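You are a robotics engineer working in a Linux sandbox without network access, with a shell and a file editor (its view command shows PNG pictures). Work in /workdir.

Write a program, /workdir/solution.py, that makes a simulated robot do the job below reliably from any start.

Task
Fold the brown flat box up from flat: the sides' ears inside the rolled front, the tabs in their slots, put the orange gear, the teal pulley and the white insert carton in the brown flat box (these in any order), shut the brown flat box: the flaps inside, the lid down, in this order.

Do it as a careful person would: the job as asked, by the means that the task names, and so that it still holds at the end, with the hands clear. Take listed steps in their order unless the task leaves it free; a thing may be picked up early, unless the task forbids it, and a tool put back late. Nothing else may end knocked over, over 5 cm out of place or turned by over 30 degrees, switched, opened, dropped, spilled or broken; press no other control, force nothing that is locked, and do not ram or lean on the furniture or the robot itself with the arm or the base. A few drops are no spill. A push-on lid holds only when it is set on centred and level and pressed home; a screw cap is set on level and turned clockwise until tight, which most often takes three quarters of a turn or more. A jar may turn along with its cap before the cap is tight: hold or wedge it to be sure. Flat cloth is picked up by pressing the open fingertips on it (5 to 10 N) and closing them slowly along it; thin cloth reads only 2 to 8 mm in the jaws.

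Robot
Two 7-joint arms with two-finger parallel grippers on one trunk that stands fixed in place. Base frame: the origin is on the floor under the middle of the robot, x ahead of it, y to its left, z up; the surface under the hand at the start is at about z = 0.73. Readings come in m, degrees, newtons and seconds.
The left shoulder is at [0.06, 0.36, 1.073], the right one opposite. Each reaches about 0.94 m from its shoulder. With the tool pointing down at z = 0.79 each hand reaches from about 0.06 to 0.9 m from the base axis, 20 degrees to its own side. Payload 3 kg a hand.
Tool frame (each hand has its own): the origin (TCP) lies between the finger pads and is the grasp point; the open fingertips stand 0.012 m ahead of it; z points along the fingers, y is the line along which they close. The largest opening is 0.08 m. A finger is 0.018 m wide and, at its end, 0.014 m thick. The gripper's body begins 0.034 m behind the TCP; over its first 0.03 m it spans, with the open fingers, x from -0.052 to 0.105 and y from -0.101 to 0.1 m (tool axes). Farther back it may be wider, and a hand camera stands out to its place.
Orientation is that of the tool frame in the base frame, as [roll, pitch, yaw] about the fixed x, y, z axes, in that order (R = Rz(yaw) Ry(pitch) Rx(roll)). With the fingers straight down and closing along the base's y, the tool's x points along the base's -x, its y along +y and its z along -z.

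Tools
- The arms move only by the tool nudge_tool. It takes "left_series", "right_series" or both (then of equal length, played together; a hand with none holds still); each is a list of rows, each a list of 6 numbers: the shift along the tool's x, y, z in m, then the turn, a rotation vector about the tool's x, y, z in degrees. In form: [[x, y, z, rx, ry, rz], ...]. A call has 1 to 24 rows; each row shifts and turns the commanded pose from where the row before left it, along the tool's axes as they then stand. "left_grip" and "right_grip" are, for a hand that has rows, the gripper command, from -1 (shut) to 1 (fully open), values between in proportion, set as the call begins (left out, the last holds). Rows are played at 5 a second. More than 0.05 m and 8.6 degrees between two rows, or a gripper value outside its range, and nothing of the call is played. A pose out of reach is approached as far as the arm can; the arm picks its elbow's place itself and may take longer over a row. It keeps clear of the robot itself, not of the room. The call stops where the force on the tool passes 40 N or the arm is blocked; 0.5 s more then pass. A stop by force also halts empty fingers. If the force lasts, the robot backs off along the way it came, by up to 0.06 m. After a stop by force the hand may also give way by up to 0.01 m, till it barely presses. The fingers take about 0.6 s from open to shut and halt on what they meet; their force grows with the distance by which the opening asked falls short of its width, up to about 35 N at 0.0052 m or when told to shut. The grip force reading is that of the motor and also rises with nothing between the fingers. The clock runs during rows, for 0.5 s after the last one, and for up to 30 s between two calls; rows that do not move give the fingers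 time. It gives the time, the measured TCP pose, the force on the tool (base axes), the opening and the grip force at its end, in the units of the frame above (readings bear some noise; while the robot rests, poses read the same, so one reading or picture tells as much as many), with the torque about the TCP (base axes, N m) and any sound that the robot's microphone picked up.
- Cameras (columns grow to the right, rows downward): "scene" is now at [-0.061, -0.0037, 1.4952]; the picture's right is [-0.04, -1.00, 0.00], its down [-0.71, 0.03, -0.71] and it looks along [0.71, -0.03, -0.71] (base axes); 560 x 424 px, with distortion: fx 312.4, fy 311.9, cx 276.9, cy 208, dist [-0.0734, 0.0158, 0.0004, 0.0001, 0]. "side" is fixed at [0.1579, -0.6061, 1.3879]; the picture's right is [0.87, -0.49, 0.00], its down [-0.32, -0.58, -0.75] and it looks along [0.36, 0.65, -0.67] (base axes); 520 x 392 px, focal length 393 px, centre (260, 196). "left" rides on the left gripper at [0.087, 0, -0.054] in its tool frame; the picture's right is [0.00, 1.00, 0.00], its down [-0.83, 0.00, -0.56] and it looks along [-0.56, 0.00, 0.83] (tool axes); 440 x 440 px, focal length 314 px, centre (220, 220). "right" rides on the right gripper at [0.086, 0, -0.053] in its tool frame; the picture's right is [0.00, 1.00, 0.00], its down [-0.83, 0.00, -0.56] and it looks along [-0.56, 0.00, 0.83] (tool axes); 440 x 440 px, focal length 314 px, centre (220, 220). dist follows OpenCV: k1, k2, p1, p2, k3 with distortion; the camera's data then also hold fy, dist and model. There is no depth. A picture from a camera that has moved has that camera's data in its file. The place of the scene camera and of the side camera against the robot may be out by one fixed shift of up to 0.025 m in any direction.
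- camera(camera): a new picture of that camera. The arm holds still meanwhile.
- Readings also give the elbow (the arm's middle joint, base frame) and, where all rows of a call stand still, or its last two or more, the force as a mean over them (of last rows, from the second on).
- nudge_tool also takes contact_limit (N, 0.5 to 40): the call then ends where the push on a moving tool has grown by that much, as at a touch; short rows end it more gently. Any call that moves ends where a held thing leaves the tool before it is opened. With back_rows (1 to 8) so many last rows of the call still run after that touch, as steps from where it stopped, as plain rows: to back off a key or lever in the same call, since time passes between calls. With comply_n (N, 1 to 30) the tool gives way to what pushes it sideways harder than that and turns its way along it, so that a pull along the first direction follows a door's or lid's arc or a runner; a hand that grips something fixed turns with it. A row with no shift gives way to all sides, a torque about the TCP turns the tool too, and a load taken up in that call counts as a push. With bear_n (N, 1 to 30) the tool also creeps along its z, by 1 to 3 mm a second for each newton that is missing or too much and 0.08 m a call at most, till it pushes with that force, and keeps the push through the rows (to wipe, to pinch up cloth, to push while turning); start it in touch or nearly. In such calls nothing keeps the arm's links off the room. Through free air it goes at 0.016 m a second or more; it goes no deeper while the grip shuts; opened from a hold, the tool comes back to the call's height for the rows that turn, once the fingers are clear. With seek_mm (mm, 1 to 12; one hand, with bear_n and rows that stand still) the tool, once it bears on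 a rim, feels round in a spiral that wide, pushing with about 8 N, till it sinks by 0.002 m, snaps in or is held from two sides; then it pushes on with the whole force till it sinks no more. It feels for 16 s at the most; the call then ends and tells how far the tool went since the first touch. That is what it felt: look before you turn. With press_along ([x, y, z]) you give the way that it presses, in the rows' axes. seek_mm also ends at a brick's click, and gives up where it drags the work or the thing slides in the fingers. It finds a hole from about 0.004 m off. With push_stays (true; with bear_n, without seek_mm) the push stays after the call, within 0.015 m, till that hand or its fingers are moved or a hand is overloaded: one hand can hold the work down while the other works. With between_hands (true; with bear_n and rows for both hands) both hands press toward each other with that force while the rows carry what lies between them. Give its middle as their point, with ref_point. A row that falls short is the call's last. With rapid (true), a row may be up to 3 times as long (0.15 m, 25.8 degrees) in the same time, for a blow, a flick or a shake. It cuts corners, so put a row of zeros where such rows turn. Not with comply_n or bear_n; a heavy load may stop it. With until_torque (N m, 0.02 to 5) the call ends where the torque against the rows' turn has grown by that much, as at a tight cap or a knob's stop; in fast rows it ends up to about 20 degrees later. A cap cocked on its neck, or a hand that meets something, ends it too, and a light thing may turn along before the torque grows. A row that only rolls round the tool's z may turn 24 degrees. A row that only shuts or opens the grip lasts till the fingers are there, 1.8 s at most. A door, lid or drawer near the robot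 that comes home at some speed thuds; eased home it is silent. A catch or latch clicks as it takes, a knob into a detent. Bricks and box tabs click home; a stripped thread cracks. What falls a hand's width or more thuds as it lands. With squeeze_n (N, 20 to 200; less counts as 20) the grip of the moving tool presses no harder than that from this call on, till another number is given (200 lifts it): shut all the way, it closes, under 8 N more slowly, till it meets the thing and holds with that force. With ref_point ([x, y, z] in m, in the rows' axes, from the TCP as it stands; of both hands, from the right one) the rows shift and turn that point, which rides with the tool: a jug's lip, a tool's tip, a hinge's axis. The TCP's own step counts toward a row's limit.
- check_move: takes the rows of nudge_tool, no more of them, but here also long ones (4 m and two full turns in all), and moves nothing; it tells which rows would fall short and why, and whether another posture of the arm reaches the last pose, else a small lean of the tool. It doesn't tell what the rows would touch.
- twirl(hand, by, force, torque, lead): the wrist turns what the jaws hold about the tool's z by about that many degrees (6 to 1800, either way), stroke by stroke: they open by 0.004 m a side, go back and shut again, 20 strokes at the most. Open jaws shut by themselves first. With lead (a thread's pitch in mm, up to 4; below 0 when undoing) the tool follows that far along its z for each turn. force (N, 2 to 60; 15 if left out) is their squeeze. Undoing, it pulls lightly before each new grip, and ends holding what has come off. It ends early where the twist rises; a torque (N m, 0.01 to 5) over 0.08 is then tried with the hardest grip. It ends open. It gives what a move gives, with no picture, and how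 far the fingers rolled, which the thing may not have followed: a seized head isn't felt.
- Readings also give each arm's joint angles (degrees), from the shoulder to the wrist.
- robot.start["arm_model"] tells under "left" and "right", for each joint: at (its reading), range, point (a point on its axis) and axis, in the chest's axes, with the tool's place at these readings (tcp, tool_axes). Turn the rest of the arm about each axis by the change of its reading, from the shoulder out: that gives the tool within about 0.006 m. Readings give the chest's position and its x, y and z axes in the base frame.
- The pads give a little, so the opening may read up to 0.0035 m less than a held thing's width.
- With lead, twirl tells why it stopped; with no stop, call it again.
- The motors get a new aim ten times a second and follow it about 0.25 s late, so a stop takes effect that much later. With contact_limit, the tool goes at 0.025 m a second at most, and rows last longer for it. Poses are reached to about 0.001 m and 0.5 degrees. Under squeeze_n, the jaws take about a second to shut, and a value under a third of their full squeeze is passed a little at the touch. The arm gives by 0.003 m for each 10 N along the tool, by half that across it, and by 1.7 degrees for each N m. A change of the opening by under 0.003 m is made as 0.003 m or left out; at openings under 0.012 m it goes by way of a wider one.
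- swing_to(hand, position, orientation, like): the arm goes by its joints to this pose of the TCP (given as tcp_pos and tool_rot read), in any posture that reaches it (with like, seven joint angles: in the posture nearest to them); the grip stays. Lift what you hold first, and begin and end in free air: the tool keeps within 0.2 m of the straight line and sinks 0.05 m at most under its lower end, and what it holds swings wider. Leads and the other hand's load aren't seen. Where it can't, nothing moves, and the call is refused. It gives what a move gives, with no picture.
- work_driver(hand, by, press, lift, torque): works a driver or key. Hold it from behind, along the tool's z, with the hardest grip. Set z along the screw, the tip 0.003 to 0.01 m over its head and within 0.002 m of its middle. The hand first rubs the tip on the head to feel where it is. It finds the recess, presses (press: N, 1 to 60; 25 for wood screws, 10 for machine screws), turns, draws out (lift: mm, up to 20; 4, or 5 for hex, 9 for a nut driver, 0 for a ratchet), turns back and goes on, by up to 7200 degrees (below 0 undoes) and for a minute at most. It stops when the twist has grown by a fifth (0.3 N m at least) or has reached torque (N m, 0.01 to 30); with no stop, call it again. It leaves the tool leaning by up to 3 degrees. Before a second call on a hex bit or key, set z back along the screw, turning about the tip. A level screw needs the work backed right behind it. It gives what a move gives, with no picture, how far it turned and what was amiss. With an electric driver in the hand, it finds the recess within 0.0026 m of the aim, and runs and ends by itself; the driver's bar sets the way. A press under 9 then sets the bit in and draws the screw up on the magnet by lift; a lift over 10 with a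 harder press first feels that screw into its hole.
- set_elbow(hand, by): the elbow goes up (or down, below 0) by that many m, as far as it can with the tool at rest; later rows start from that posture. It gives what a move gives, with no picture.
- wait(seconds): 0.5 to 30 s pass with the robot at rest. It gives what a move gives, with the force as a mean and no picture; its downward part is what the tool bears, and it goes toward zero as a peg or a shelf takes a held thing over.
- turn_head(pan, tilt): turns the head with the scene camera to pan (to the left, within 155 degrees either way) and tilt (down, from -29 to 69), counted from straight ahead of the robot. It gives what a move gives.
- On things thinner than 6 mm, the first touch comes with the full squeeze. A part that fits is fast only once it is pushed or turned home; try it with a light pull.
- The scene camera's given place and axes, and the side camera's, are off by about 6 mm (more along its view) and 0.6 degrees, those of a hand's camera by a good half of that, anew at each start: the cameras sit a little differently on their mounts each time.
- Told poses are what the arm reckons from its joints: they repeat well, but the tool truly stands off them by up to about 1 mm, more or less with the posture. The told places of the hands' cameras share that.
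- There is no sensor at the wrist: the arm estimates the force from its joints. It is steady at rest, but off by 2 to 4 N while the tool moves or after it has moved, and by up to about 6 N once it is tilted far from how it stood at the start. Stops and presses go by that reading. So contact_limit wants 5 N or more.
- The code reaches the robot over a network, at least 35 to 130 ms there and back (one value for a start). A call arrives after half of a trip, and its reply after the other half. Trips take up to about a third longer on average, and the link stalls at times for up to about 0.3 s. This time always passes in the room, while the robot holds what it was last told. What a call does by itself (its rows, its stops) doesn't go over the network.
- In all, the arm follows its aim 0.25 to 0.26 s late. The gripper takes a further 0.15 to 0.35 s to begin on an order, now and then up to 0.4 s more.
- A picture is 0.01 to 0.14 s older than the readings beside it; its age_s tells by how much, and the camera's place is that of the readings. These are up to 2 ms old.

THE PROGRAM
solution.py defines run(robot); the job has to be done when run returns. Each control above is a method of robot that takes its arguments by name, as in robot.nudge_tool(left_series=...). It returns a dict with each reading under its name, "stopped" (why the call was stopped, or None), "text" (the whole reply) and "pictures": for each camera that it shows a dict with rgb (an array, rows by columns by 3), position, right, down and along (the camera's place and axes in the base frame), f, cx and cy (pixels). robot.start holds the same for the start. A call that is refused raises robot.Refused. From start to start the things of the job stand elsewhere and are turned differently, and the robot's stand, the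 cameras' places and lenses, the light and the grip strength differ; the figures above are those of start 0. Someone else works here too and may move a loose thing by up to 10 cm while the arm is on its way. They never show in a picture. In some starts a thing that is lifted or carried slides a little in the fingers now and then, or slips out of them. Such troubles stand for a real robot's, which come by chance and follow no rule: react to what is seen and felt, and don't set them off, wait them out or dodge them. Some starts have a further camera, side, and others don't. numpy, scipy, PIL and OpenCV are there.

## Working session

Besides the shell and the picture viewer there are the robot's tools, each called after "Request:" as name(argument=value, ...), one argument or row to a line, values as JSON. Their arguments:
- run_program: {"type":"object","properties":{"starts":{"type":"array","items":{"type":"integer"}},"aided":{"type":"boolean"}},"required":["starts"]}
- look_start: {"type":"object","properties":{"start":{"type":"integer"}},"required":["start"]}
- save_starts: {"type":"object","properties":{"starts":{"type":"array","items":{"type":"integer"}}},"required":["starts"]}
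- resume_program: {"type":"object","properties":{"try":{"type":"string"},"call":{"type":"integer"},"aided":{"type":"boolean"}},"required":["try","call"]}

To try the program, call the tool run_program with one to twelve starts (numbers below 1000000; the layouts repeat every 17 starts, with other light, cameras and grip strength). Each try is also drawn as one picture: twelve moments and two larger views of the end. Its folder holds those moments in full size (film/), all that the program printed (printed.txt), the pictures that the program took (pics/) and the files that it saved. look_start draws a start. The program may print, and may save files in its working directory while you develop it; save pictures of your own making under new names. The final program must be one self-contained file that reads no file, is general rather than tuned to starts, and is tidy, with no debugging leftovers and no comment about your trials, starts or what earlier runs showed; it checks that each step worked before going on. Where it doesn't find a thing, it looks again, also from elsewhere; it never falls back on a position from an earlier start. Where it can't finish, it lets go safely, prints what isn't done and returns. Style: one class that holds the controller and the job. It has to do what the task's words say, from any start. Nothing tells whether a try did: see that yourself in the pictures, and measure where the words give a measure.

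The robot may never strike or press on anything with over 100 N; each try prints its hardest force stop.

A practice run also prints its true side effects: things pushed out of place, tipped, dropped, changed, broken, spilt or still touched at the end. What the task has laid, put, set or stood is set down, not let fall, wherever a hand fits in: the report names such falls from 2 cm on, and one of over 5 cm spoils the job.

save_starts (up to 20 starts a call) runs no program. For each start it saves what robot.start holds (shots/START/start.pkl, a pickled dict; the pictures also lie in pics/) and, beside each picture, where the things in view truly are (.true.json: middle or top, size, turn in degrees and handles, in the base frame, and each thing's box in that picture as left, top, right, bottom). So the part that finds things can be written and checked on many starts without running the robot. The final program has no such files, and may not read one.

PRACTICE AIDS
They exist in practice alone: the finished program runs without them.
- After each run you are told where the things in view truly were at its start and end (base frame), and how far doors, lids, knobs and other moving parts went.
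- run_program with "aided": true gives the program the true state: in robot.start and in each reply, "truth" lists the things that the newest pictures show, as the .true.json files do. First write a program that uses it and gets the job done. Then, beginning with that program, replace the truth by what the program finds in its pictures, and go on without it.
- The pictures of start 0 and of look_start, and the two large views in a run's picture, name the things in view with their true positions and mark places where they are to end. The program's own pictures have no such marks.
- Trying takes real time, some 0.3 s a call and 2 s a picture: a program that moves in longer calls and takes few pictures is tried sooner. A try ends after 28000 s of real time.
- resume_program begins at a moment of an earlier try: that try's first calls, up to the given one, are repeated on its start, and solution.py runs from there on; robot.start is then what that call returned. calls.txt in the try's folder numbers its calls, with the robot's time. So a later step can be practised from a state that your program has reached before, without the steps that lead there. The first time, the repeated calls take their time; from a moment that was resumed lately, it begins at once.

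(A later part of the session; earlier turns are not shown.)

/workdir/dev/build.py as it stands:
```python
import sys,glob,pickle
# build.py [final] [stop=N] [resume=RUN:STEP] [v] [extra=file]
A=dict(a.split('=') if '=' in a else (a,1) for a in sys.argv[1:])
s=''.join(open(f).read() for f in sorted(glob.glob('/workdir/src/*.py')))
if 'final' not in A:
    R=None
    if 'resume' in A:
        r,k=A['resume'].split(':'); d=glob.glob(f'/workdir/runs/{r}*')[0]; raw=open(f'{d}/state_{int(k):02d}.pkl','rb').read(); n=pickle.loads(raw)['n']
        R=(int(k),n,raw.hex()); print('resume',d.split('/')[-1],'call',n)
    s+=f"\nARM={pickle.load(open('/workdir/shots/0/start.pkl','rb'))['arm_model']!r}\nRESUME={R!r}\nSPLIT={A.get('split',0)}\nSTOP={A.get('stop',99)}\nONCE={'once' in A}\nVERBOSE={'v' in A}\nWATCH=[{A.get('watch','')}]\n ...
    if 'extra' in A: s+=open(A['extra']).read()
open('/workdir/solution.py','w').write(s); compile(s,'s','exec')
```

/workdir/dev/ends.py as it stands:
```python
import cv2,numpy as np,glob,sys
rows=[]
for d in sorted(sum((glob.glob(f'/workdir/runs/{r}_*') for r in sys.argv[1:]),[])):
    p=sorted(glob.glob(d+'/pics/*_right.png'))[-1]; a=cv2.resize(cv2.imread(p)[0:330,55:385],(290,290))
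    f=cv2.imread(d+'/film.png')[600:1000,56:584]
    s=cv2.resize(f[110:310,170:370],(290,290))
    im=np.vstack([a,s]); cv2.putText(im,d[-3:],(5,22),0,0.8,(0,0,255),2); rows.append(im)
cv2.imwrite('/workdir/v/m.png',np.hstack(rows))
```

```bash
cd /workdir && cat src/f_fold.py
```

```text
    # --------------------------------------------------------------- folding

    @staticmethod
    def crease(panel, along):
        """A point on a panel's crease, the way out from it, and the panel's width."""
        _, point, out, outline, _ = PANELS[panel]
        out = np.array(out, float)
        return point + along * np.abs(out[::-1]), out, ((np.array(outline) - point) @ out).max()

    def pad_grip(self, hand, out, gap):
        """Yaw, lean and offset that bring the pad of the outer finger to a free edge, clear of the other arm."""
        away = np.array([0, SIGN[hand] * abs(out[0])])
        return -90 * away[1], 225 / (gap + FINGER) * out + 22 * away, gap / 2 * out + FLANK * away

    def lift(self, hand, crease, out, width, gap=80, tops=(32, 60), least_push=5.5):
        """Prise up the free edge of a flat panel with the pad of the outer finger while the other hand holds.

        Friction alone carries the edge, so the pad pushes in farther each time that it slips off.
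        """
        yaw, lean, offset = self.pad_grip(hand, out, gap)

        def pad(distance, z):
            return self.on_box(*(crease + out * distance), z, yaw, lean, offset)

        def stroke(push, top, brace=0):
            nonlocal crease
            self.move(hand, pad(width - 2.5, floor), step=3)
            crease = crease + out * ((self.tip(hand, offset)[:2] - crease) @ out - width)
            if brace:
                self.press(OTHER[hand], -brace * out)
            radius = width - push
            self.move(hand, pad(radius, floor), step=1)
            self.move(hand, *[pad(radius * cos(a), floor + radius * sin(a)) for a in np.linspace(0, top, 25)[1:]])
            borne = self.force(hand)[:2] @ out
            self.move(hand, pad(width + 9, radius * sin(top)), step=10, free=True)
            return borne > 5

        self.reach(hand, pad(width + 6, 9), gap)
        self.move(hand, pad(width + 6, -2), step=4)
        floor = self.tip(hand, offset)[2]
        if floor < -1.2:
            floor = 0.7
            self.move(hand, pad(width + 6, floor))
        for push in np.arange(least_push, 10.1, 1.5):
            caught = stroke(push, tops[0], max(1.5 + push, 7))
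            self.move(hand, pad(width + 9, floor + 3), step=10, free=True)
            if caught:
                stroke(min(push, 5.5), tops[1])
                break

    @staticmethod
    def push_point(width, angle, lowest):
        """Distance from the crease and height of a fingertip that holds a panel at this angle from outside."""
        if angle <= 90:
            return width * cos(angle) + 1.5 * sin(angle) - 1, max(width * sin(angle) - 1.5 * cos(angle) - 8.5, lowest)
        return (width - 10) * cos(angle) + 1.5 * sin(angle) - 1, 1.5 + (width - 10) * sin(angle) - 1.5 * cos(angle)

    def pushing(self, hand, panel, along, angles):
        """Poses in which the pad of the outer finger holds a side or wing at these angles (0: just clear of it)."""
        crease, out, width = self.crease(panel, along)
        places = [self.push_point(width, angle, 4) if angle else (width + 9, 4) for angle in angles]
        return [self.on_box(*(crease + out * distance), z, *self.pad_grip(hand, out, 80)) for distance, z in places]

    def push_up(self, hand, panel, along, top):
        path = self.pushing(hand, panel, along, [0, *np.linspace(15, top, int(top / 9))])
        if np.linalg.norm(self.aim[hand] - path[0]) > 45:
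            self.reach(hand, path[0], 80)
        self.move(hand, *path)
        self.angle[panel] = 0.625 * top - 8
        self.loose.add(panel)

    def fold(self, hand, panel, along, top):
        """Push a raised side or wing over beyond upright and keep it there until the crease has set."""
        self.push_up(hand, panel, along, top)
        self.call('wait', seconds=8)
        self.move(hand, *self.pushing(hand, panel, along, np.linspace(top - 5, top / 2 - 10, 9)), free=True)

    def raise_panel(self, hand, panel, along, view, least=18, **options):
        """Raise a panel a little unless it is seen raised already.  True if it stays up."""
        self.look(hand, 0, view, -90 * SIGN[hand], unsure=[panel] * (panel in self.loose))
        if self.angle[panel] < least:
            self.lift(hand, *self.crease(panel, along), **options)
            self.angle[panel] = 28
            self.look(hand, 0, view, -90 * SIGN[hand], unsure=[panel])
        return self.angle[panel] >= least

    def raise_side(self, side, hand, shift=0, **options):
        self.hold(OTHER[hand], shift, -22 * SIGN[hand], 30)
        return self.raise_panel(hand, side + ' side', 40 * SIGN[hand], 100 * SIGN[hand], **options)

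    def lift_side(self, side):
        return self.angle[side + ' side'] >= 18 or self.raise_side(side, RIGHT)

    def fold_side(self, side):
        panel = side + ' side'
        if not self.lift_side(side):
            return False
        self.hold_front()
        self.fold(RIGHT, panel, 12, 145)
        self.look(RIGHT, 0, -20, 90, unsure=[panel])
        return self.angle[panel] > 72

    def hold_front(self):
        if self.held != (LEFT, 0, 172):
            self.reach(RIGHT, self.on_box(0, -150, 80, 90))
            self.hold(LEFT, 0, 172, 15)
            self.look(RIGHT, 0, -20, 90)

    def hold_lid(self):
        if self.held != (RIGHT, 0, -185):
            self.hold(RIGHT, 0, -185, 15)
            self.look(LEFT, 0, 60, -90)

    def fold_ear(self, side, end):
        """Take an ear between the fingers and swing it round its upright crease."""
        s, t = (1 if side == 'far' else -1), (1 if end == 'front' else -1)
        hand = LEFT if end == 'front' else RIGHT
        if end == 'front':
            self.hold_lid()
        else:
            self.hold_front()

        def grip(a):
            return self.on_box(s * (87.5 - 40 * sin(a)), t * (83.2 + 40 * cos(a)), 30, s * t * (a - 90))

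        self.reach(hand, self.on_box(s * 95, t * 123, 30, -s * t * 90), 50)
        self.move(hand, grip(0))
        gripped = self.pinch(hand, squeeze_n=20)
        if gripped:
            self.move(hand, *[grip(a) for a in np.linspace(0, 148, 20)[1:]])
            self.call('wait', seconds=7)
            self.move(hand, *[grip(a) for a in np.linspace(148, 86, 9)[1:]])
            self.angle[f'{side} {end} ear'] = 86
        self.jaws(hand, 24)
        self.rise(hand)
        return gripped

    def lift_front(self):
        """Prise up the free edge of the front, then swing the whole front up by it.  True if it stays well up."""
        def pad(a, out=0):
            return self.on_box(0, HALF + 100 * cos(a) + out, 2 + 80 * sin(a), 0, (0, 4 + a / 7), (0, 25))

        def edge_height():
            return 54.4 * sin(self.angle['front']) + 52.5 * sin(self.angle['front'] + self.angle['inner wall'])

        chain = ('front', 'inner wall')
        if self.angle['front'] >= 20:
            return True
        self.reach(LEFT, self.on_box(0, 150, 160, -20))
        self.hold(RIGHT, 0, -92, 0, across=False)
        self.look(LEFT, 0, 130, -20, unsure=[panel for panel in chain if panel in self.loose])
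        if edge_height() < 10:
            self.lift(LEFT, np.array([0, 141]), np.array([0, 1]), 52.5)
            self.angle['inner wall'] = 22
            self.look(LEFT, 0, 130, -20, unsure=['inner wall'])
        if edge_height() < 10:
            return False
        first = np.interp(edge_height(), (20, 75), (0, 43))
        self.reach(LEFT, pad(first, 16), 50, 110)
        self.move(LEFT, *[pad(a) for a in np.linspace(first, 88, 24)])
        self.call('wait', seconds=6)
        self.move(LEFT, pad(88, 50), self.raised(pad(88, 100), 105), step=10, free=True)
        self.angle.update({'front': 30, 'inner wall': 36})
        self.look(LEFT, 0, 130, -20, unsure=chain)
        return self.angle['front'] >= 20

    def roll_front(self):
        """Roll the front over the ears with the back of one finger, then pinch it until the tabs click."""
        def pad(v, z, gap, lean=0):
            return self.on_box(0, v, z, 0, (0, lean), (0, -gap / 2))

        if not self.lift_front():
            return False
        self.hold_lid()
        if self.angle['rim'] > 50:      # rolled before: it lies curled, and only has to be stood up again
            self.reach(LEFT, pad(130, 62, 52, 30), 52, 120)
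            self.move(LEFT, pad(48, 62, 52, 30), pad(46, 59, 52, 15), step=5)
        else:
            self.reach(LEFT, pad(210, 30, 0, 10), 0, 120)
            self.move(LEFT, pad(192, 36, 0, 10), pad(174, 54, 0, 10), pad(139, 72, 0, 10), pad(127, 72, 0, 15), step=6)
            self.angle.update(dict.fromkeys(('front', 'rim', 'inner wall'), 50))
            self.jaws(LEFT, 52)
            self.move(LEFT, *[pad(v, z, 52, 15) for v, z in ((70, 74), (55, 70), (42, 63))], step=4)
            self.move(LEFT, pad(47, 63, 52, 15), pad(50, 63, 52, 15), step=2)
        self.move(LEFT, *[pad(v, z, 52, 15) for v, z in ((50, 57), (50.5, 51), (53, 40))], step=2)
        for a, lean in ((35, 12), (50, 8), (62, 4)):
            v, z = 80.1 - 33 * cos(a) - 1.5 * sin(a), 54 - 33 * sin(a) + 1.5 * cos(a)
            self.insist(LEFT, pad(v, z, 91 - v, lean), gap=91 - v, step=3)
        self.angle.update({'rim': 56, 'inner wall': 60})
        if not self.seat_tabs():
            return False
        self.stage = 'lid'
        self.loose.clear()
        self.angle.update({'front': 90, 'rim': 84, 'inner wall': 96, 'near side': 90, 'far side': 90,
                           'near front ear': 90, 'far front ear': 90})
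        self.look(LEFT, 0, 40, -90, 200)
        return True

    def seat_tabs(self):
        """Draw the inner wall upright with one finger and bear on the rim with the palm until both tabs click."""
        def go(v, z, **options):
            self.insist(LEFT, self.on_box(0, v, z, 0), step=2, **options)

        self.clicks, wall = 0, 83
        go(wall, 20, gap=20)
        for pull in (11, 10, 12, 9, 13):
            go(wall, 14, gap=14)
            self.jaws(LEFT, 0)
            wall = self.tip(LEFT)[1]
            go(wall, 15, gap=22)
            go(wall + pull, 15)
            go(wall + pull, 5)
            go(wall + pull, -2)
            if self.clicks < 2:
                go(wall + pull - 2, -2)
                go(wall + pull + 1, -2)
            if self.clicks >= 2:
                break
        go(wall + 4, 15)
        self.jaws(LEFT, 30 if self.clicks >= 2 else 80)
        return self.clicks >= 2

    # -------------------------------------------------------- moving the box

    def room(self, boxes, strips):
        """Distance from the strips to the nearest thing on the table, for many places of the box."""
        room = np.full(boxes.shape[:-1], 999.0)
        for name, place in self.things.items():
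            x, y, c, s = place[0] - boxes[..., 0], place[1] - boxes[..., 1], cos(boxes[..., 2]), sin(boxes[..., 2])
            u, v = np.abs(c * x + s * y), c * y - s * x
            for half, low, high in strips:
                apart = np.hypot(np.maximum(u - half, 0), np.maximum(np.maximum(low - v, v - high), 0))
                room = np.minimum(room, apart - RADIUS[name])
        return room

    def drag_path(self, targets, count):
        """Places on the way to each target: the box draws away first and turns later."""
        share = np.linspace(0, 1, count + 1)[1:, None, None]
        return self.box + (targets - self.box) * share ** np.array([1, 0.7, 1.5])

    def best_place(self):
        """Where the box should lie for the present stage, or None if it may stay."""
        needs = STAGES[self.stage]
        boxes = np.array([self.box] + list(itertools.product(range(500, 721, 5), range(-300, 41, 5), (-4, 0, 4, 8))))

        def point(u, v):
            return boxes[:, :2] + np.einsum('ijn,j->ni', flat_turn(boxes[:, 2]), (u, v))

        def lack(have, want):
            return np.maximum(want - have, 0)

        cost = 0.01 * np.linalg.norm(boxes - self.box, axis=1) + 0.2 * np.abs(boxes[:, 2]) + lack(8, abs(boxes[:, 2]))
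        cost[0] -= 4
        for hand, u, v, lean in needs['reach']:
            poses = np.c_[point(u, v + TIP * sin(lean)), np.tile([self.table + 20, 0], (len(boxes), 1)),
                          point(0, lean) - point(0, 0)]
            slack = self.slack(hand, poses)
            cost += 0.1 * lack(slack, 35) + 0.3 * lack(slack, 25) + 2 * lack(slack, 12)
        room = self.room(boxes, needs['covers'] + needs['uses'])
        cost += 0.15 * lack(room, 35) + lack(room, 12)
        cost[1:] += lack(self.room(self.drag_path(boxes[1:], 6), needs['covers']).min(0), 10)
        for v in (HALF, -215):
            inside = point(-HALF, v)[:, 0] - self.edge
            cost += 0.03 * lack(inside, 80) + lack(inside, 20)
        cost += lack(point(0, -215)[:, 1], self.sure_table[0]) + lack(self.sure_table[1], point(0, 100)[:, 1])
        return boxes[cost.argmin()] if cost.argmin() else None

    def place_box(self):
        """Drag the box by its near wall to where both arms can work on it.  True if it lies there."""
        target = self.best_place()
        if target is None:
            return True
        hand = LEFT if self.stage == 'tray' and self.box[2] < 5 else RIGHT

        def grip(box, z=0):
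            z += 20 if self.stage == 'tray' else 28
            return self.on_box(-HALF, 32 * SIGN[hand], z, -90 * SIGN[hand], (0, 15 * SIGN[hand]), box=box)

        if self.angle['near side'] < 70:
            if not self.raise_side('near', hand, 22, least_push=4):
                return False
            self.push_up(hand, 'near side', 40 * SIGN[hand], 90)
            for pose, gap in zip(np.linspace(self.aim[hand], grip(self.box), 4)[1:], (54, 28, 8)):
                self.move(hand, pose, gap=gap)
        else:
            self.park(OTHER[hand])
            self.look(hand, 0, 0, -90 * SIGN[hand])
            self.reach(hand, grip(self.box), 30)
        if not self.pinch(hand):
            raise RuntimeError('the near wall is not between the fingers')
        self.park(OTHER[hand])
        self.move(hand, *[grip(box, 1) for box in self.drag_path(target[None], 20)[:, 0]], grip(target), step=12)
        self.box = target
        self.jaws(hand, 80 if self.angle['near side'] < 70 else 30)
        self.look(hand, 0, 0, -90 * SIGN[hand], 220, unsure=['near side'] if self.stage == 'tray' else [])
        self.park(hand)
        return np.linalg.norm((self.box - target) * (1, 1, 3)) < 30
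```

```bash
cd /workdir && python3 dev/build.py final && cp solution.py bak/final_097.py && wc -l solution.py && python3 -m pyflakes solution.py 2>&1 | head; awk 'length>120' solution.py | head
```

```text
1329 solution.py
python3.13: No module named pyflakes
```

Request:
run_program(
  starts=[223,224,225,226,227,228],
)

```text
start 223: the program ran to its end; ended at 958 s after 524 calls; force stops 1, the hardest at 40 N; side effects: none; picture: runs/097_start223/film.png
truly, at the start (base frame, m): brown flat box middle [0.66, -0.072, 0.731], turned -168.0 degrees; orange gear middle [0.536, 0.185, 0.741], turned 68.0 degrees; brown flat box inside top [0.661, -0.074, 0.733], turned -168.0 degrees; teal pulley middle [0.641, 0.248, 0.74], turned 120.0 degrees; white insert carton middle [0.786, 0.248, 0.74], turned -97.0 degrees; brown flat box right back ear middle [0.574, -0.204, 0.731], turned to 0.0 degrees (shut 90.0, open 0.0); brown flat box back wall middle [0.683, -0.182, 0.731], turned to -0.0 degrees (shut 90.0, open 0.0); brown flat box right side middle [0.551, -0.095, 0.731], turned to 0.0 degrees (shut 90.0, open 0.0); brown flat box right lid wing middle [0.606, -0.311, 0.731], turned to 0.0 degrees (shut 90.0, open 0.0); brown flat box lid middle [0.705, -0.286, 0.731], turned to 0.0 degrees (shut 90.0, open 0.0); brown flat box left back ear middle [0.793, -0.158, 0.731], turned to 0.0 degrees (shut 90.0, open 0.0); brown flat box right front ear middle [0.528, 0.015, 0.731], turned to -0.0 degrees (shut 90.0, open 0.0); brown flat box left side middle [0.77, -0.049, 0.731], turned to 0.0 degrees (shut 90.0, open 0.0); brown flat box front wall middle [0.637, 0.038, 0.731], turned to -0.0 degrees (shut 90.0, open 0.0); brown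 flat box left lid wing middle [0.806, -0.269, 0.731], turned to 0.0 degrees (shut 90.0, open 0.0); brown flat box inner wall middle [0.626, 0.094, 0.731], turned to -0.0 degrees (shut 90.0, open 0.0)
truly, at the end (base frame, m): brown flat box middle [0.624, -0.019, 0.731], turned 180.0 degrees; orange gear middle [0.592, -0.048, 0.744], turned 98.0 degrees; brown flat box inside top [0.624, -0.021, 0.733], turned 180.0 degrees; teal pulley middle [0.659, -0.049, 0.743], turned 149.0 degrees; white insert carton middle [0.624, 0.009, 0.743], turned -90.0 degrees; brown flat box right front ear middle [0.567, 0.064, 0.757], turned to 89.6 degrees (shut 90.0, open 0.0); brown flat box wall top middle [0.624, 0.064, 0.783], turned to 79.1 degrees (shut 90.0, open 0.0); brown flat box front wall middle [0.624, 0.068, 0.757], turned to 89.6 degrees (shut 90.0, open 0.0); brown flat box inner wall middle [0.624, 0.061, 0.759], turned to 100.0 degrees (shut 90.0, open 0.0); brown flat box lid flap middle [0.624, 0.056, 0.762], turned to 87.4 degrees (shut 90.0, open 0.0)
truly, parts that move: brown flat box right back ear turns from 90 (shut) to 0 (open) degrees: 0 at the start, -9.7 to 145.8 on the way, 89.4 at the end; brown flat box back wall turns from 90 (shut) to 0 (open) degrees: -0 at the start, -0.7 to 90.5 on the way, 87.5 at the end; brown flat box right side turns from 90 (shut) to 0 (open) degrees: 0 at the start, 0 to 140.7 on the way, 89.6 at the end; brown flat box right lid wing turns from 90 (shut) to 0 (open) degrees: 0 at the start, 0 to 156.7 on the way, 92.6 at the end; brown flat box lid turns from 90 (shut) to 0 (open) degrees: 0 at the start, 0 to 92.3 on the way, 92.3 at the end; brown flat box left back ear turns from 90 (shut) to 0 (open) degrees: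 0 at the start, -6.3 to 145.9 on the way, 89.7 at the end; brown flat box right front ear turns from 90 (shut) to 0 (open) degrees: -0 at the start, -9.5 to 146.8 on the way, 89.6 at the end; brown flat box left side turns from 90 (shut) to 0 (open) degrees: 0 at the start, 0 to 138.7 on the way, 89.2 at the end
Trouble: stopped in row 19 (left hand): the force on the tool passed its limit at 40 N (the readings are from after the stop); the commanded pose is now the measured one

start 224: the program ran to its end; ended at 878 s after 505 calls; force stops 0; side effects: none; picture: runs/097_start224/film.png
truly, at the start (base frame, m): brown flat box middle [0.608, -0.079, 0.731], turned 143.0 degrees; orange gear middle [0.515, 0.188, 0.741], turned -88.0 degrees; brown flat box inside top [0.607, -0.08, 0.733], turned 143.0 degrees; teal pulley middle [0.63, 0.188, 0.74], turned 60.0 degrees; white insert carton middle [0.724, 0.17, 0.74], turned -111.0 degrees; brown flat box lid middle [0.476, -0.254, 0.731], turned to -0.0 degrees (shut 90.0, open 0.0); brown flat box back wall middle [0.541, -0.169, 0.731], turned to -0.0 degrees (shut 90.0, open 0.0); brown flat box left lid wing middle [0.556, -0.318, 0.731], turned to 0.0 degrees (shut 90.0, open 0.0); brown flat box left back ear middle [0.63, -0.236, 0.731], turned to 0.0 degrees (shut 90.0, open 0.0); brown flat box right lid wing middle [0.393, -0.196, 0.731], turned to 0.0 degrees (shut 90.0, open 0.0); brown flat box right back ear middle [0.452, -0.101, 0.731], turned to 0.0 degrees (shut 90.0, open 0.0); brown flat box lid flap middle [0.415, -0.336, 0.731], turned to 0.0 degrees (shut 90.0, open 0.0); brown flat box left side middle [0.698, -0.146, 0.731], turned to -0.0 degrees (shut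 90.0, open 0.0); brown flat box right side middle [0.519, -0.012, 0.731], turned to 0.0 degrees (shut 90.0, open 0.0); brown flat box front wall middle [0.676, 0.011, 0.731], turned to -0.0 degrees (shut 90.0, open 0.0); brown flat box left front ear middle [0.765, -0.057, 0.731], turned to -0.0 degrees (shut 90.0, open 0.0)
truly, at the end (base frame, m): brown flat box middle [0.609, -0.038, 0.731], turned -180.0 degrees; orange gear middle [0.58, -0.069, 0.744], turned -56.0 degrees; brown flat box inside top [0.609, -0.039, 0.733], turned -180.0 degrees; teal pulley middle [0.642, -0.068, 0.743], turned 90.0 degrees; white insert carton middle [0.608, -0.009, 0.743], turned -90.0 degrees; brown flat box right front ear middle [0.551, 0.045, 0.757], turned to 89.6 degrees (shut 90.0, open 0.0); brown flat box wall top middle [0.609, 0.046, 0.783], turned to 80.6 degrees (shut 90.0, open 0.0); brown flat box front wall middle [0.609, 0.049, 0.757], turned to 89.5 degrees (shut 90.0, open 0.0); brown flat box inner wall middle [0.609, 0.042, 0.758], turned to 98.5 degrees (shut 90.0, open 0.0)
truly, parts that move: brown flat box lid turns from 90 (shut) to 0 (open) degrees: -0 at the start, -0.6 to 93.2 on the way, 93.2 at the end; brown flat box back wall turns from 90 (shut) to 0 (open) degrees: -0 at the start, -0.7 to 90.5 on the way, 87.6 at the end; brown flat box left lid wing turns from 90 (shut) to 0 (open) degrees: 0 at the start, 0 to 153.6 on the way, 90.5 at the end; brown flat box left back ear turns from 90 (shut) to 0 (open) degrees: 0 at the start, -6.2 to 146.2 on the way, 89.7 at the end; brown flat box right lid wing turns from 90 (shut) to 0 (open) degrees: 0 at the start, 0 to 156.9 on the way, 92.6 at the end; brown flat box right back ear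 turns from 90 (shut) to 0 (open) degrees: 0 at the start, -12 to 146.7 on the way, 89.4 at the end; brown flat box lid flap turns from 90 (shut) to 0 (open) degrees: 0 at the start, 0 to 114.9 on the way, 86.6 at the end; brown flat box left side turns from 90 (shut) to 0 (open) degrees: -0 at the start, -0 to 138.7 on the way, 89.4 at the end

start 225: the program ran to its end; ended at 958 s after 524 calls; force stops 0; side effects: none; picture: runs/097_start225/film.png
truly, at the start (base frame, m): brown flat box middle [0.642, -0.148, 0.731], turned 143.0 degrees; orange gear middle [0.51, 0.115, 0.741], turned 45.0 degrees; brown flat box inside top [0.641, -0.149, 0.733], turned 143.0 degrees; teal pulley middle [0.62, 0.103, 0.74], turned -52.0 degrees; white insert carton middle [0.746, 0.083, 0.74], turned -101.0 degrees; brown flat box back wall middle [0.575, -0.238, 0.731], turned to -0.0 degrees (shut 90.0, open 0.0); brown flat box left back ear middle [0.666, -0.305, 0.731], turned to 0.0 degrees (shut 90.0, open 0.0); brown flat box left side middle [0.732, -0.215, 0.731], turned to 0.0 degrees (shut 90.0, open 0.0); brown flat box right back ear middle [0.486, -0.171, 0.731], turned to 0.0 degrees (shut 90.0, open 0.0); brown flat box lid middle [0.512, -0.324, 0.731], turned to 0.0 degrees (shut 90.0, open 0.0); brown flat box right side middle [0.552, -0.081, 0.731], turned to 0.0 degrees (shut 90.0, open 0.0); brown flat box left lid wing middle [0.591, -0.387, 0.731], turned to 0.0 degrees (shut 90.0, open 0.0); brown flat box front wall middle [0.709, -0.058, 0.731], turned to -0.0 degrees (shut 90.0, open 0.0); brown flat box right lid wing middle [0.428, -0.266, 0.731], turned to 0.0 degrees (shut 90.0, open 0.0); brown flat box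 left front ear middle [0.799, -0.125, 0.731], turned to -0.0 degrees (shut 90.0, open 0.0); brown flat box wall top middle [0.726, -0.035, 0.731], turned to -0.0 degrees (shut 90.0, open 0.0)
truly, at the end (base frame, m): brown flat box middle [0.572, -0.075, 0.731], turned 179.0 degrees; orange gear middle [0.538, -0.104, 0.744], turned 74.0 degrees; brown flat box inside top [0.572, -0.077, 0.733], turned 179.0 degrees; teal pulley middle [0.606, -0.104, 0.743], turned -13.0 degrees; white insert carton middle [0.576, -0.049, 0.743], turned -91.0 degrees; brown flat box right back ear middle [0.512, -0.158, 0.757], turned to 89.5 degrees (shut 90.0, open 0.0); brown flat box back wall middle [0.57, -0.163, 0.757], turned to 87.6 degrees (shut 90.0, open 0.0); brown flat box left back ear middle [0.629, -0.16, 0.757], turned to 89.7 degrees (shut 90.0, open 0.0)
truly, parts that move: brown flat box back wall turns from 90 (shut) to 0 (open) degrees: -0 at the start, -1.2 to 90.5 on the way, 87.6 at the end; brown flat box left back ear turns from 90 (shut) to 0 (open) degrees: 0 at the start, -8.1 to 146.3 on the way, 89.7 at the end; brown flat box left side turns from 90 (shut) to 0 (open) degrees: 0 at the start, 0 to 140 on the way, 89.4 at the end; brown flat box right back ear turns from 90 (shut) to 0 (open) degrees: 0 at the start, -8.8 to 144.9 on the way, 89.5 at the end; brown flat box lid turns from 90 (shut) to 0 (open) degrees: 0 at the start, 0 to 93 on the way, 93 at the end; brown flat box right side turns from 90 (shut) to 0 (open) degrees: 0 at the start, 0 to 140.3 on the way, 89.9 at the end; brown flat box left lid wing turns from 90 (shut) to 0 (open) degrees: 0 at the start, 0 to 155.6 on the way, 91.6 at the end; brown flat box front wall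 turns from 90 (shut) to 0 (open) degrees: -0 at the start, -0.9 to 91.7 on the way, 89.5 at the end

start 226: the program ran to its end; ended at 949 s after 536 calls; force stops 1, the hardest at 40 N; side effects: none; picture: runs/097_start226/film.png
truly, at the start (base frame, m): brown flat box middle [0.599, -0.142, 0.731], turned -156.0 degrees; orange gear middle [0.517, 0.166, 0.741], turned 112.0 degrees; brown flat box inside top [0.599, -0.144, 0.733], turned -156.0 degrees; teal pulley middle [0.665, 0.156, 0.74], turned 117.0 degrees; white insert carton middle [0.743, 0.131, 0.74], turned 18.0 degrees; brown flat box back wall middle [0.644, -0.245, 0.731], turned to -0.0 degrees (shut 90.0, open 0.0); brown flat box lid middle [0.688, -0.342, 0.731], turned to 0.0 degrees (shut 90.0, open 0.0); brown flat box right back ear middle [0.542, -0.29, 0.731], turned to 0.0 degrees (shut 90.0, open 0.0); brown flat box right lid wing middle [0.596, -0.387, 0.731], turned to 0.0 degrees (shut 90.0, open 0.0); brown flat box left back ear middle [0.746, -0.199, 0.731], turned to 0.0 degrees (shut 90.0, open 0.0); brown flat box left lid wing middle [0.782, -0.304, 0.731], turned to 0.0 degrees (shut 90.0, open 0.0); brown flat box right side middle [0.496, -0.188, 0.731], turned to 0.0 degrees (shut 90.0, open 0.0); brown flat box lid flap middle [0.729, -0.436, 0.731], turned to 0.0 degrees (shut 90.0, open 0.0); brown flat box left side middle [0.701, -0.097, 0.731], turned to 0.0 degrees (shut 90.0, open 0.0); brown flat box front wall middle [0.553, -0.039, 0.731], turned to -0.0 degrees (shut 90.0, open 0.0); brown flat box right front ear middle [0.451, -0.085, 0.731], turned to -0.0 degrees (shut 90.0, open 0.0)
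truly, at the end (base frame, m): brown flat box middle [0.622, -0.031, 0.731], turned 179.0 degrees; orange gear middle [0.589, -0.059, 0.744], turned 142.0 degrees; brown flat box inside top [0.622, -0.033, 0.733], turned 179.0 degrees; teal pulley middle [0.657, -0.058, 0.743], turned 147.0 degrees; white insert carton middle [0.624, -0.001, 0.743], turned -90.0 degrees; brown flat box right front ear middle [0.565, 0.053, 0.757], turned to 89.6 degrees (shut 90.0, open 0.0); brown flat box wall top middle [0.623, 0.052, 0.783], turned to 79.5 degrees (shut 90.0, open 0.0); brown flat box front wall middle [0.623, 0.056, 0.757], turned to 89.5 degrees (shut 90.0, open 0.0); brown flat box inner wall middle [0.623, 0.049, 0.759], turned to 99.6 degrees (shut 90.0, open 0.0)
truly, parts that move: brown flat box back wall turns from 90 (shut) to 0 (open) degrees: -0 at the start, -1.4 to 90.5 on the way, 87.6 at the end; brown flat box lid turns from 90 (shut) to 0 (open) degrees: 0 at the start, -0.6 to 93.2 on the way, 93.2 at the end; brown flat box right back ear turns from 90 (shut) to 0 (open) degrees: 0 at the start, -9 to 145.4 on the way, 89.5 at the end; brown flat box right lid wing turns from 90 (shut) to 0 (open) degrees: 0 at the start, 0 to 155.8 on the way, 92.1 at the end; brown flat box left back ear turns from 90 (shut) to 0 (open) degrees: 0 at the start, -7.6 to 145.7 on the way, 89.6 at the end; brown flat box left lid wing turns from 90 (shut) to 0 (open) degrees: 0 at the start, 0 to 155.5 on the way, 91.7 at the end; brown flat box right side turns from 90 (shut) to 0 (open) degrees: 0 at the start, 0 to 140.4 on the way, 89.8 at the end; brown flat box lid flap turns from 90 (shut) to 0 (open) degrees: 0 at the start, 0 to 112.5 on the way, 86.6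 at the end
Trouble: stopped in row 10 (left hand): the force on the tool passed its limit at 40 N (the readings are from after the stop); the commanded pose is now the measured one

start 227: the program ran to its end; ended at 954 s after 519 calls; force stops 0; side effects: none; picture: runs/097_start227/film.png
truly, at the start (base frame, m): brown flat box middle [0.647, -0.183, 0.731], turned -177.0 degrees; orange gear middle [0.542, 0.127, 0.741], turned 90.0 degrees; brown flat box inside top [0.647, -0.184, 0.733], turned -177.0 degrees; teal pulley middle [0.628, 0.136, 0.74], turned -109.0 degrees; white insert carton middle [0.789, 0.105, 0.74], turned -115.0 degrees; brown flat box right back ear middle [0.541, -0.3, 0.731], turned to 0.0 degrees (shut 90.0, open 0.0); brown flat box right side middle [0.535, -0.188, 0.731], turned to 0.0 degrees (shut 90.0, open 0.0); brown flat box back wall middle [0.653, -0.295, 0.731], turned to -0.0 degrees (shut 90.0, open 0.0); brown flat box inner wall middle [0.639, -0.013, 0.731], turned to -0.0 degrees (shut 90.0, open 0.0); brown flat box right lid wing middle [0.557, -0.41, 0.731], turned to 0.0 degrees (shut 90.0, open 0.0); brown flat box right front ear middle [0.53, -0.076, 0.731], turned to -0.0 degrees (shut 90.0, open 0.0); brown flat box wall top middle [0.64, -0.042, 0.731], turned to -0.0 degrees (shut 90.0, open 0.0); brown flat box lid middle [0.658, -0.402, 0.731], turned to 0.0 degrees (shut 90.0, open 0.0); brown flat box front wall middle [0.642, -0.07, 0.731], turned to -0.0 degrees (shut 90.0, open 0.0); brown flat box left back ear middle [0.765, -0.289, 0.731], turned to 0.0 degrees (shut 90.0, open 0.0); brown flat box left side middle [0.759, -0.177, 0.731], turned to 0.0 degrees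 (shut 90.0, open 0.0)
truly, at the end (base frame, m): brown flat box middle [0.614, -0.034, 0.731], turned 180.0 degrees; orange gear middle [0.58, -0.061, 0.744], turned 120.0 degrees; brown flat box inside top [0.614, -0.036, 0.733], turned 180.0 degrees; teal pulley middle [0.648, -0.062, 0.743], turned -70.0 degrees; white insert carton middle [0.616, -0.005, 0.743], turned -179.0 degrees; brown flat box right front ear middle [0.557, 0.05, 0.757], turned to 89.6 degrees (shut 90.0, open 0.0); brown flat box wall top middle [0.614, 0.05, 0.783], turned to 79.7 degrees (shut 90.0, open 0.0); brown flat box front wall middle [0.614, 0.053, 0.757], turned to 89.5 degrees (shut 90.0, open 0.0); brown flat box inner wall middle [0.614, 0.046, 0.759], turned to 99.4 degrees (shut 90.0, open 0.0)
truly, parts that move: brown flat box right back ear turns from 90 (shut) to 0 (open) degrees: 0 at the start, -9.5 to 145.5 on the way, 89.4 at the end; brown flat box right side turns from 90 (shut) to 0 (open) degrees: 0 at the start, 0 to 140.6 on the way, 89.5 at the end; brown flat box back wall turns from 90 (shut) to 0 (open) degrees: -0 at the start, -1 to 90.5 on the way, 87.6 at the end; brown flat box inner wall turns from 90 (shut) to 0 (open) degrees: -0 at the start, -0 to 123 on the way, 99.4 at the end; brown flat box right lid wing turns from 90 (shut) to 0 (open) degrees: 0 at the start, 0 to 154.1 on the way, 91.1 at the end; brown flat box right front ear turns from 90 (shut) to 0 (open) degrees: -0 at the start, -9.3 to 145.4 on the way, 89.6 at the end; brown flat box wall top turns from 90 (shut) to 0 (open) degrees: -0 at the start, -1.4 to 80.6 on the way, 79.7 at the end; brown flat box lid turns from 90 (shut) to 0 (open) degrees: 0 at the start, 0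 to 93.7 on the way, 93.7 at the end

start 228: the program ran to its end; ended at 890 s after 503 calls; force stops 0; side effects: none; picture: runs/097_start228/film.png
truly, at the start (base frame, m): brown flat box middle [0.592, -0.191, 0.731], turned -170.0 degrees; orange gear middle [0.518, 0.074, 0.741], turned 60.0 degrees; brown flat box inside top [0.592, -0.193, 0.733], turned -170.0 degrees; teal pulley middle [0.607, 0.065, 0.74], turned 90.0 degrees; white insert carton middle [0.715, 0.048, 0.74], turned -54.0 degrees; brown flat box right side middle [0.481, -0.21, 0.731], turned to 0.0 degrees (shut 90.0, open 0.0); brown flat box right back ear middle [0.5, -0.32, 0.731], turned to 0.0 degrees (shut 90.0, open 0.0); brown flat box right front ear middle [0.463, -0.099, 0.731], turned to -0.0 degrees (shut 90.0, open 0.0); brown flat box back wall middle [0.611, -0.302, 0.731], turned to -0.0 degrees (shut 90.0, open 0.0); brown flat box right lid wing middle [0.528, -0.427, 0.731], turned to 0.0 degrees (shut 90.0, open 0.0); brown flat box inner wall middle [0.564, -0.024, 0.731], turned to -0.0 degrees (shut 90.0, open 0.0); brown flat box left front ear middle [0.684, -0.062, 0.731], turned to -0.0 degrees (shut 90.0, open 0.0); brown flat box front wall middle [0.573, -0.08, 0.731], turned to -0.0 degrees (shut 90.0, open 0.0); brown flat box wall top middle [0.569, -0.052, 0.731], turned to -0.0 degrees (shut 90.0, open 0.0); brown flat box lid middle [0.628, -0.407, 0.731], turned to 0.0 degrees (shut 90.0, open 0.0); brown flat box left side middle [0.703, -0.172, 0.731], turned to 0.0 degrees (shut 90.0, open 0.0)
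truly, at the end (base frame, m): brown flat box middle [0.56, -0.089, 0.731], turned 180.0 degrees; orange gear middle [0.528, -0.117, 0.744], turned 110.0 degrees; brown flat box inside top [0.56, -0.091, 0.733], turned 180.0 degrees; teal pulley middle [0.593, -0.119, 0.743], turned 150.0 degrees; white insert carton middle [0.562, -0.064, 0.743], turned 180.0 degrees; brown flat box right back ear middle [0.502, -0.172, 0.757], turned to 89.5 degrees (shut 90.0, open 0.0); brown flat box back wall middle [0.56, -0.177, 0.757], turned to 87.6 degrees (shut 90.0, open 0.0); brown flat box left back ear middle [0.619, -0.172, 0.757], turned to 89.7 degrees (shut 90.0, open 0.0)
truly, parts that move: brown flat box right side turns from 90 (shut) to 0 (open) degrees: 0 at the start, 0 to 141.2 on the way, 89.7 at the end; brown flat box right back ear turns from 90 (shut) to 0 (open) degrees: 0 at the start, -10.7 to 146 on the way, 89.5 at the end; brown flat box right front ear turns from 90 (shut) to 0 (open) degrees: -0 at the start, -10.4 to 146.1 on the way, 89.6 at the end; brown flat box back wall turns from 90 (shut) to 0 (open) degrees: -0 at the start, -1.3 to 90.5 on the way, 87.6 at the end; brown flat box right lid wing turns from 90 (shut) to 0 (open) degrees: 0 at the start, 0 to 157.3 on the way, 92.8 at the end; brown flat box inner wall turns from 90 (shut) to 0 (open) degrees: -0 at the start, -0 to 122.6 on the way, 98.9 at the end; brown flat box left front ear turns from 90 (shut) to 0 (open) degrees: -0 at the start, -7.1 to 145.7 on the way, 89.6 at the end; brown flat box front wall turns from 90 (shut) to 0 (open) degrees: -0 at the start, -0.3 to 91.9 on the way, 89.5 at the end
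```

```bash
cd /workdir && cmp solution.py bak/final_097.py && echo same; ls runs | tail -8; python3 dev/ends.py 097; for r in 223 226; do echo $r; cat runs/097_start$r/printed.txt; grep -n -i "stop" runs/097_start$r/calls.txt | cut -c1-200 | head; done; head -5 runs/097_start223/calls.txt | cut -c1-200
```

```text
same
095_start220
096_start220
097_start223
097_start224
097_start225
097_start226
097_start227
097_start228
223
Trouble: stopped in row 19 (left hand): the force on the tool passed its limit at 40 N (the readings are from after the stop); the commanded pose is now the measured one
226
Trouble: stopped in row 10 (left hand): the force on the tool passed its limit at 40 N (the readings are from after the stop); the commanded pose is now the measured one
1 1.2 s nudge_tool
2 4.8 s swing_to
3 6.2 s nudge_tool
4 8.6 s nudge_tool
5 12.3 s swing_to
```

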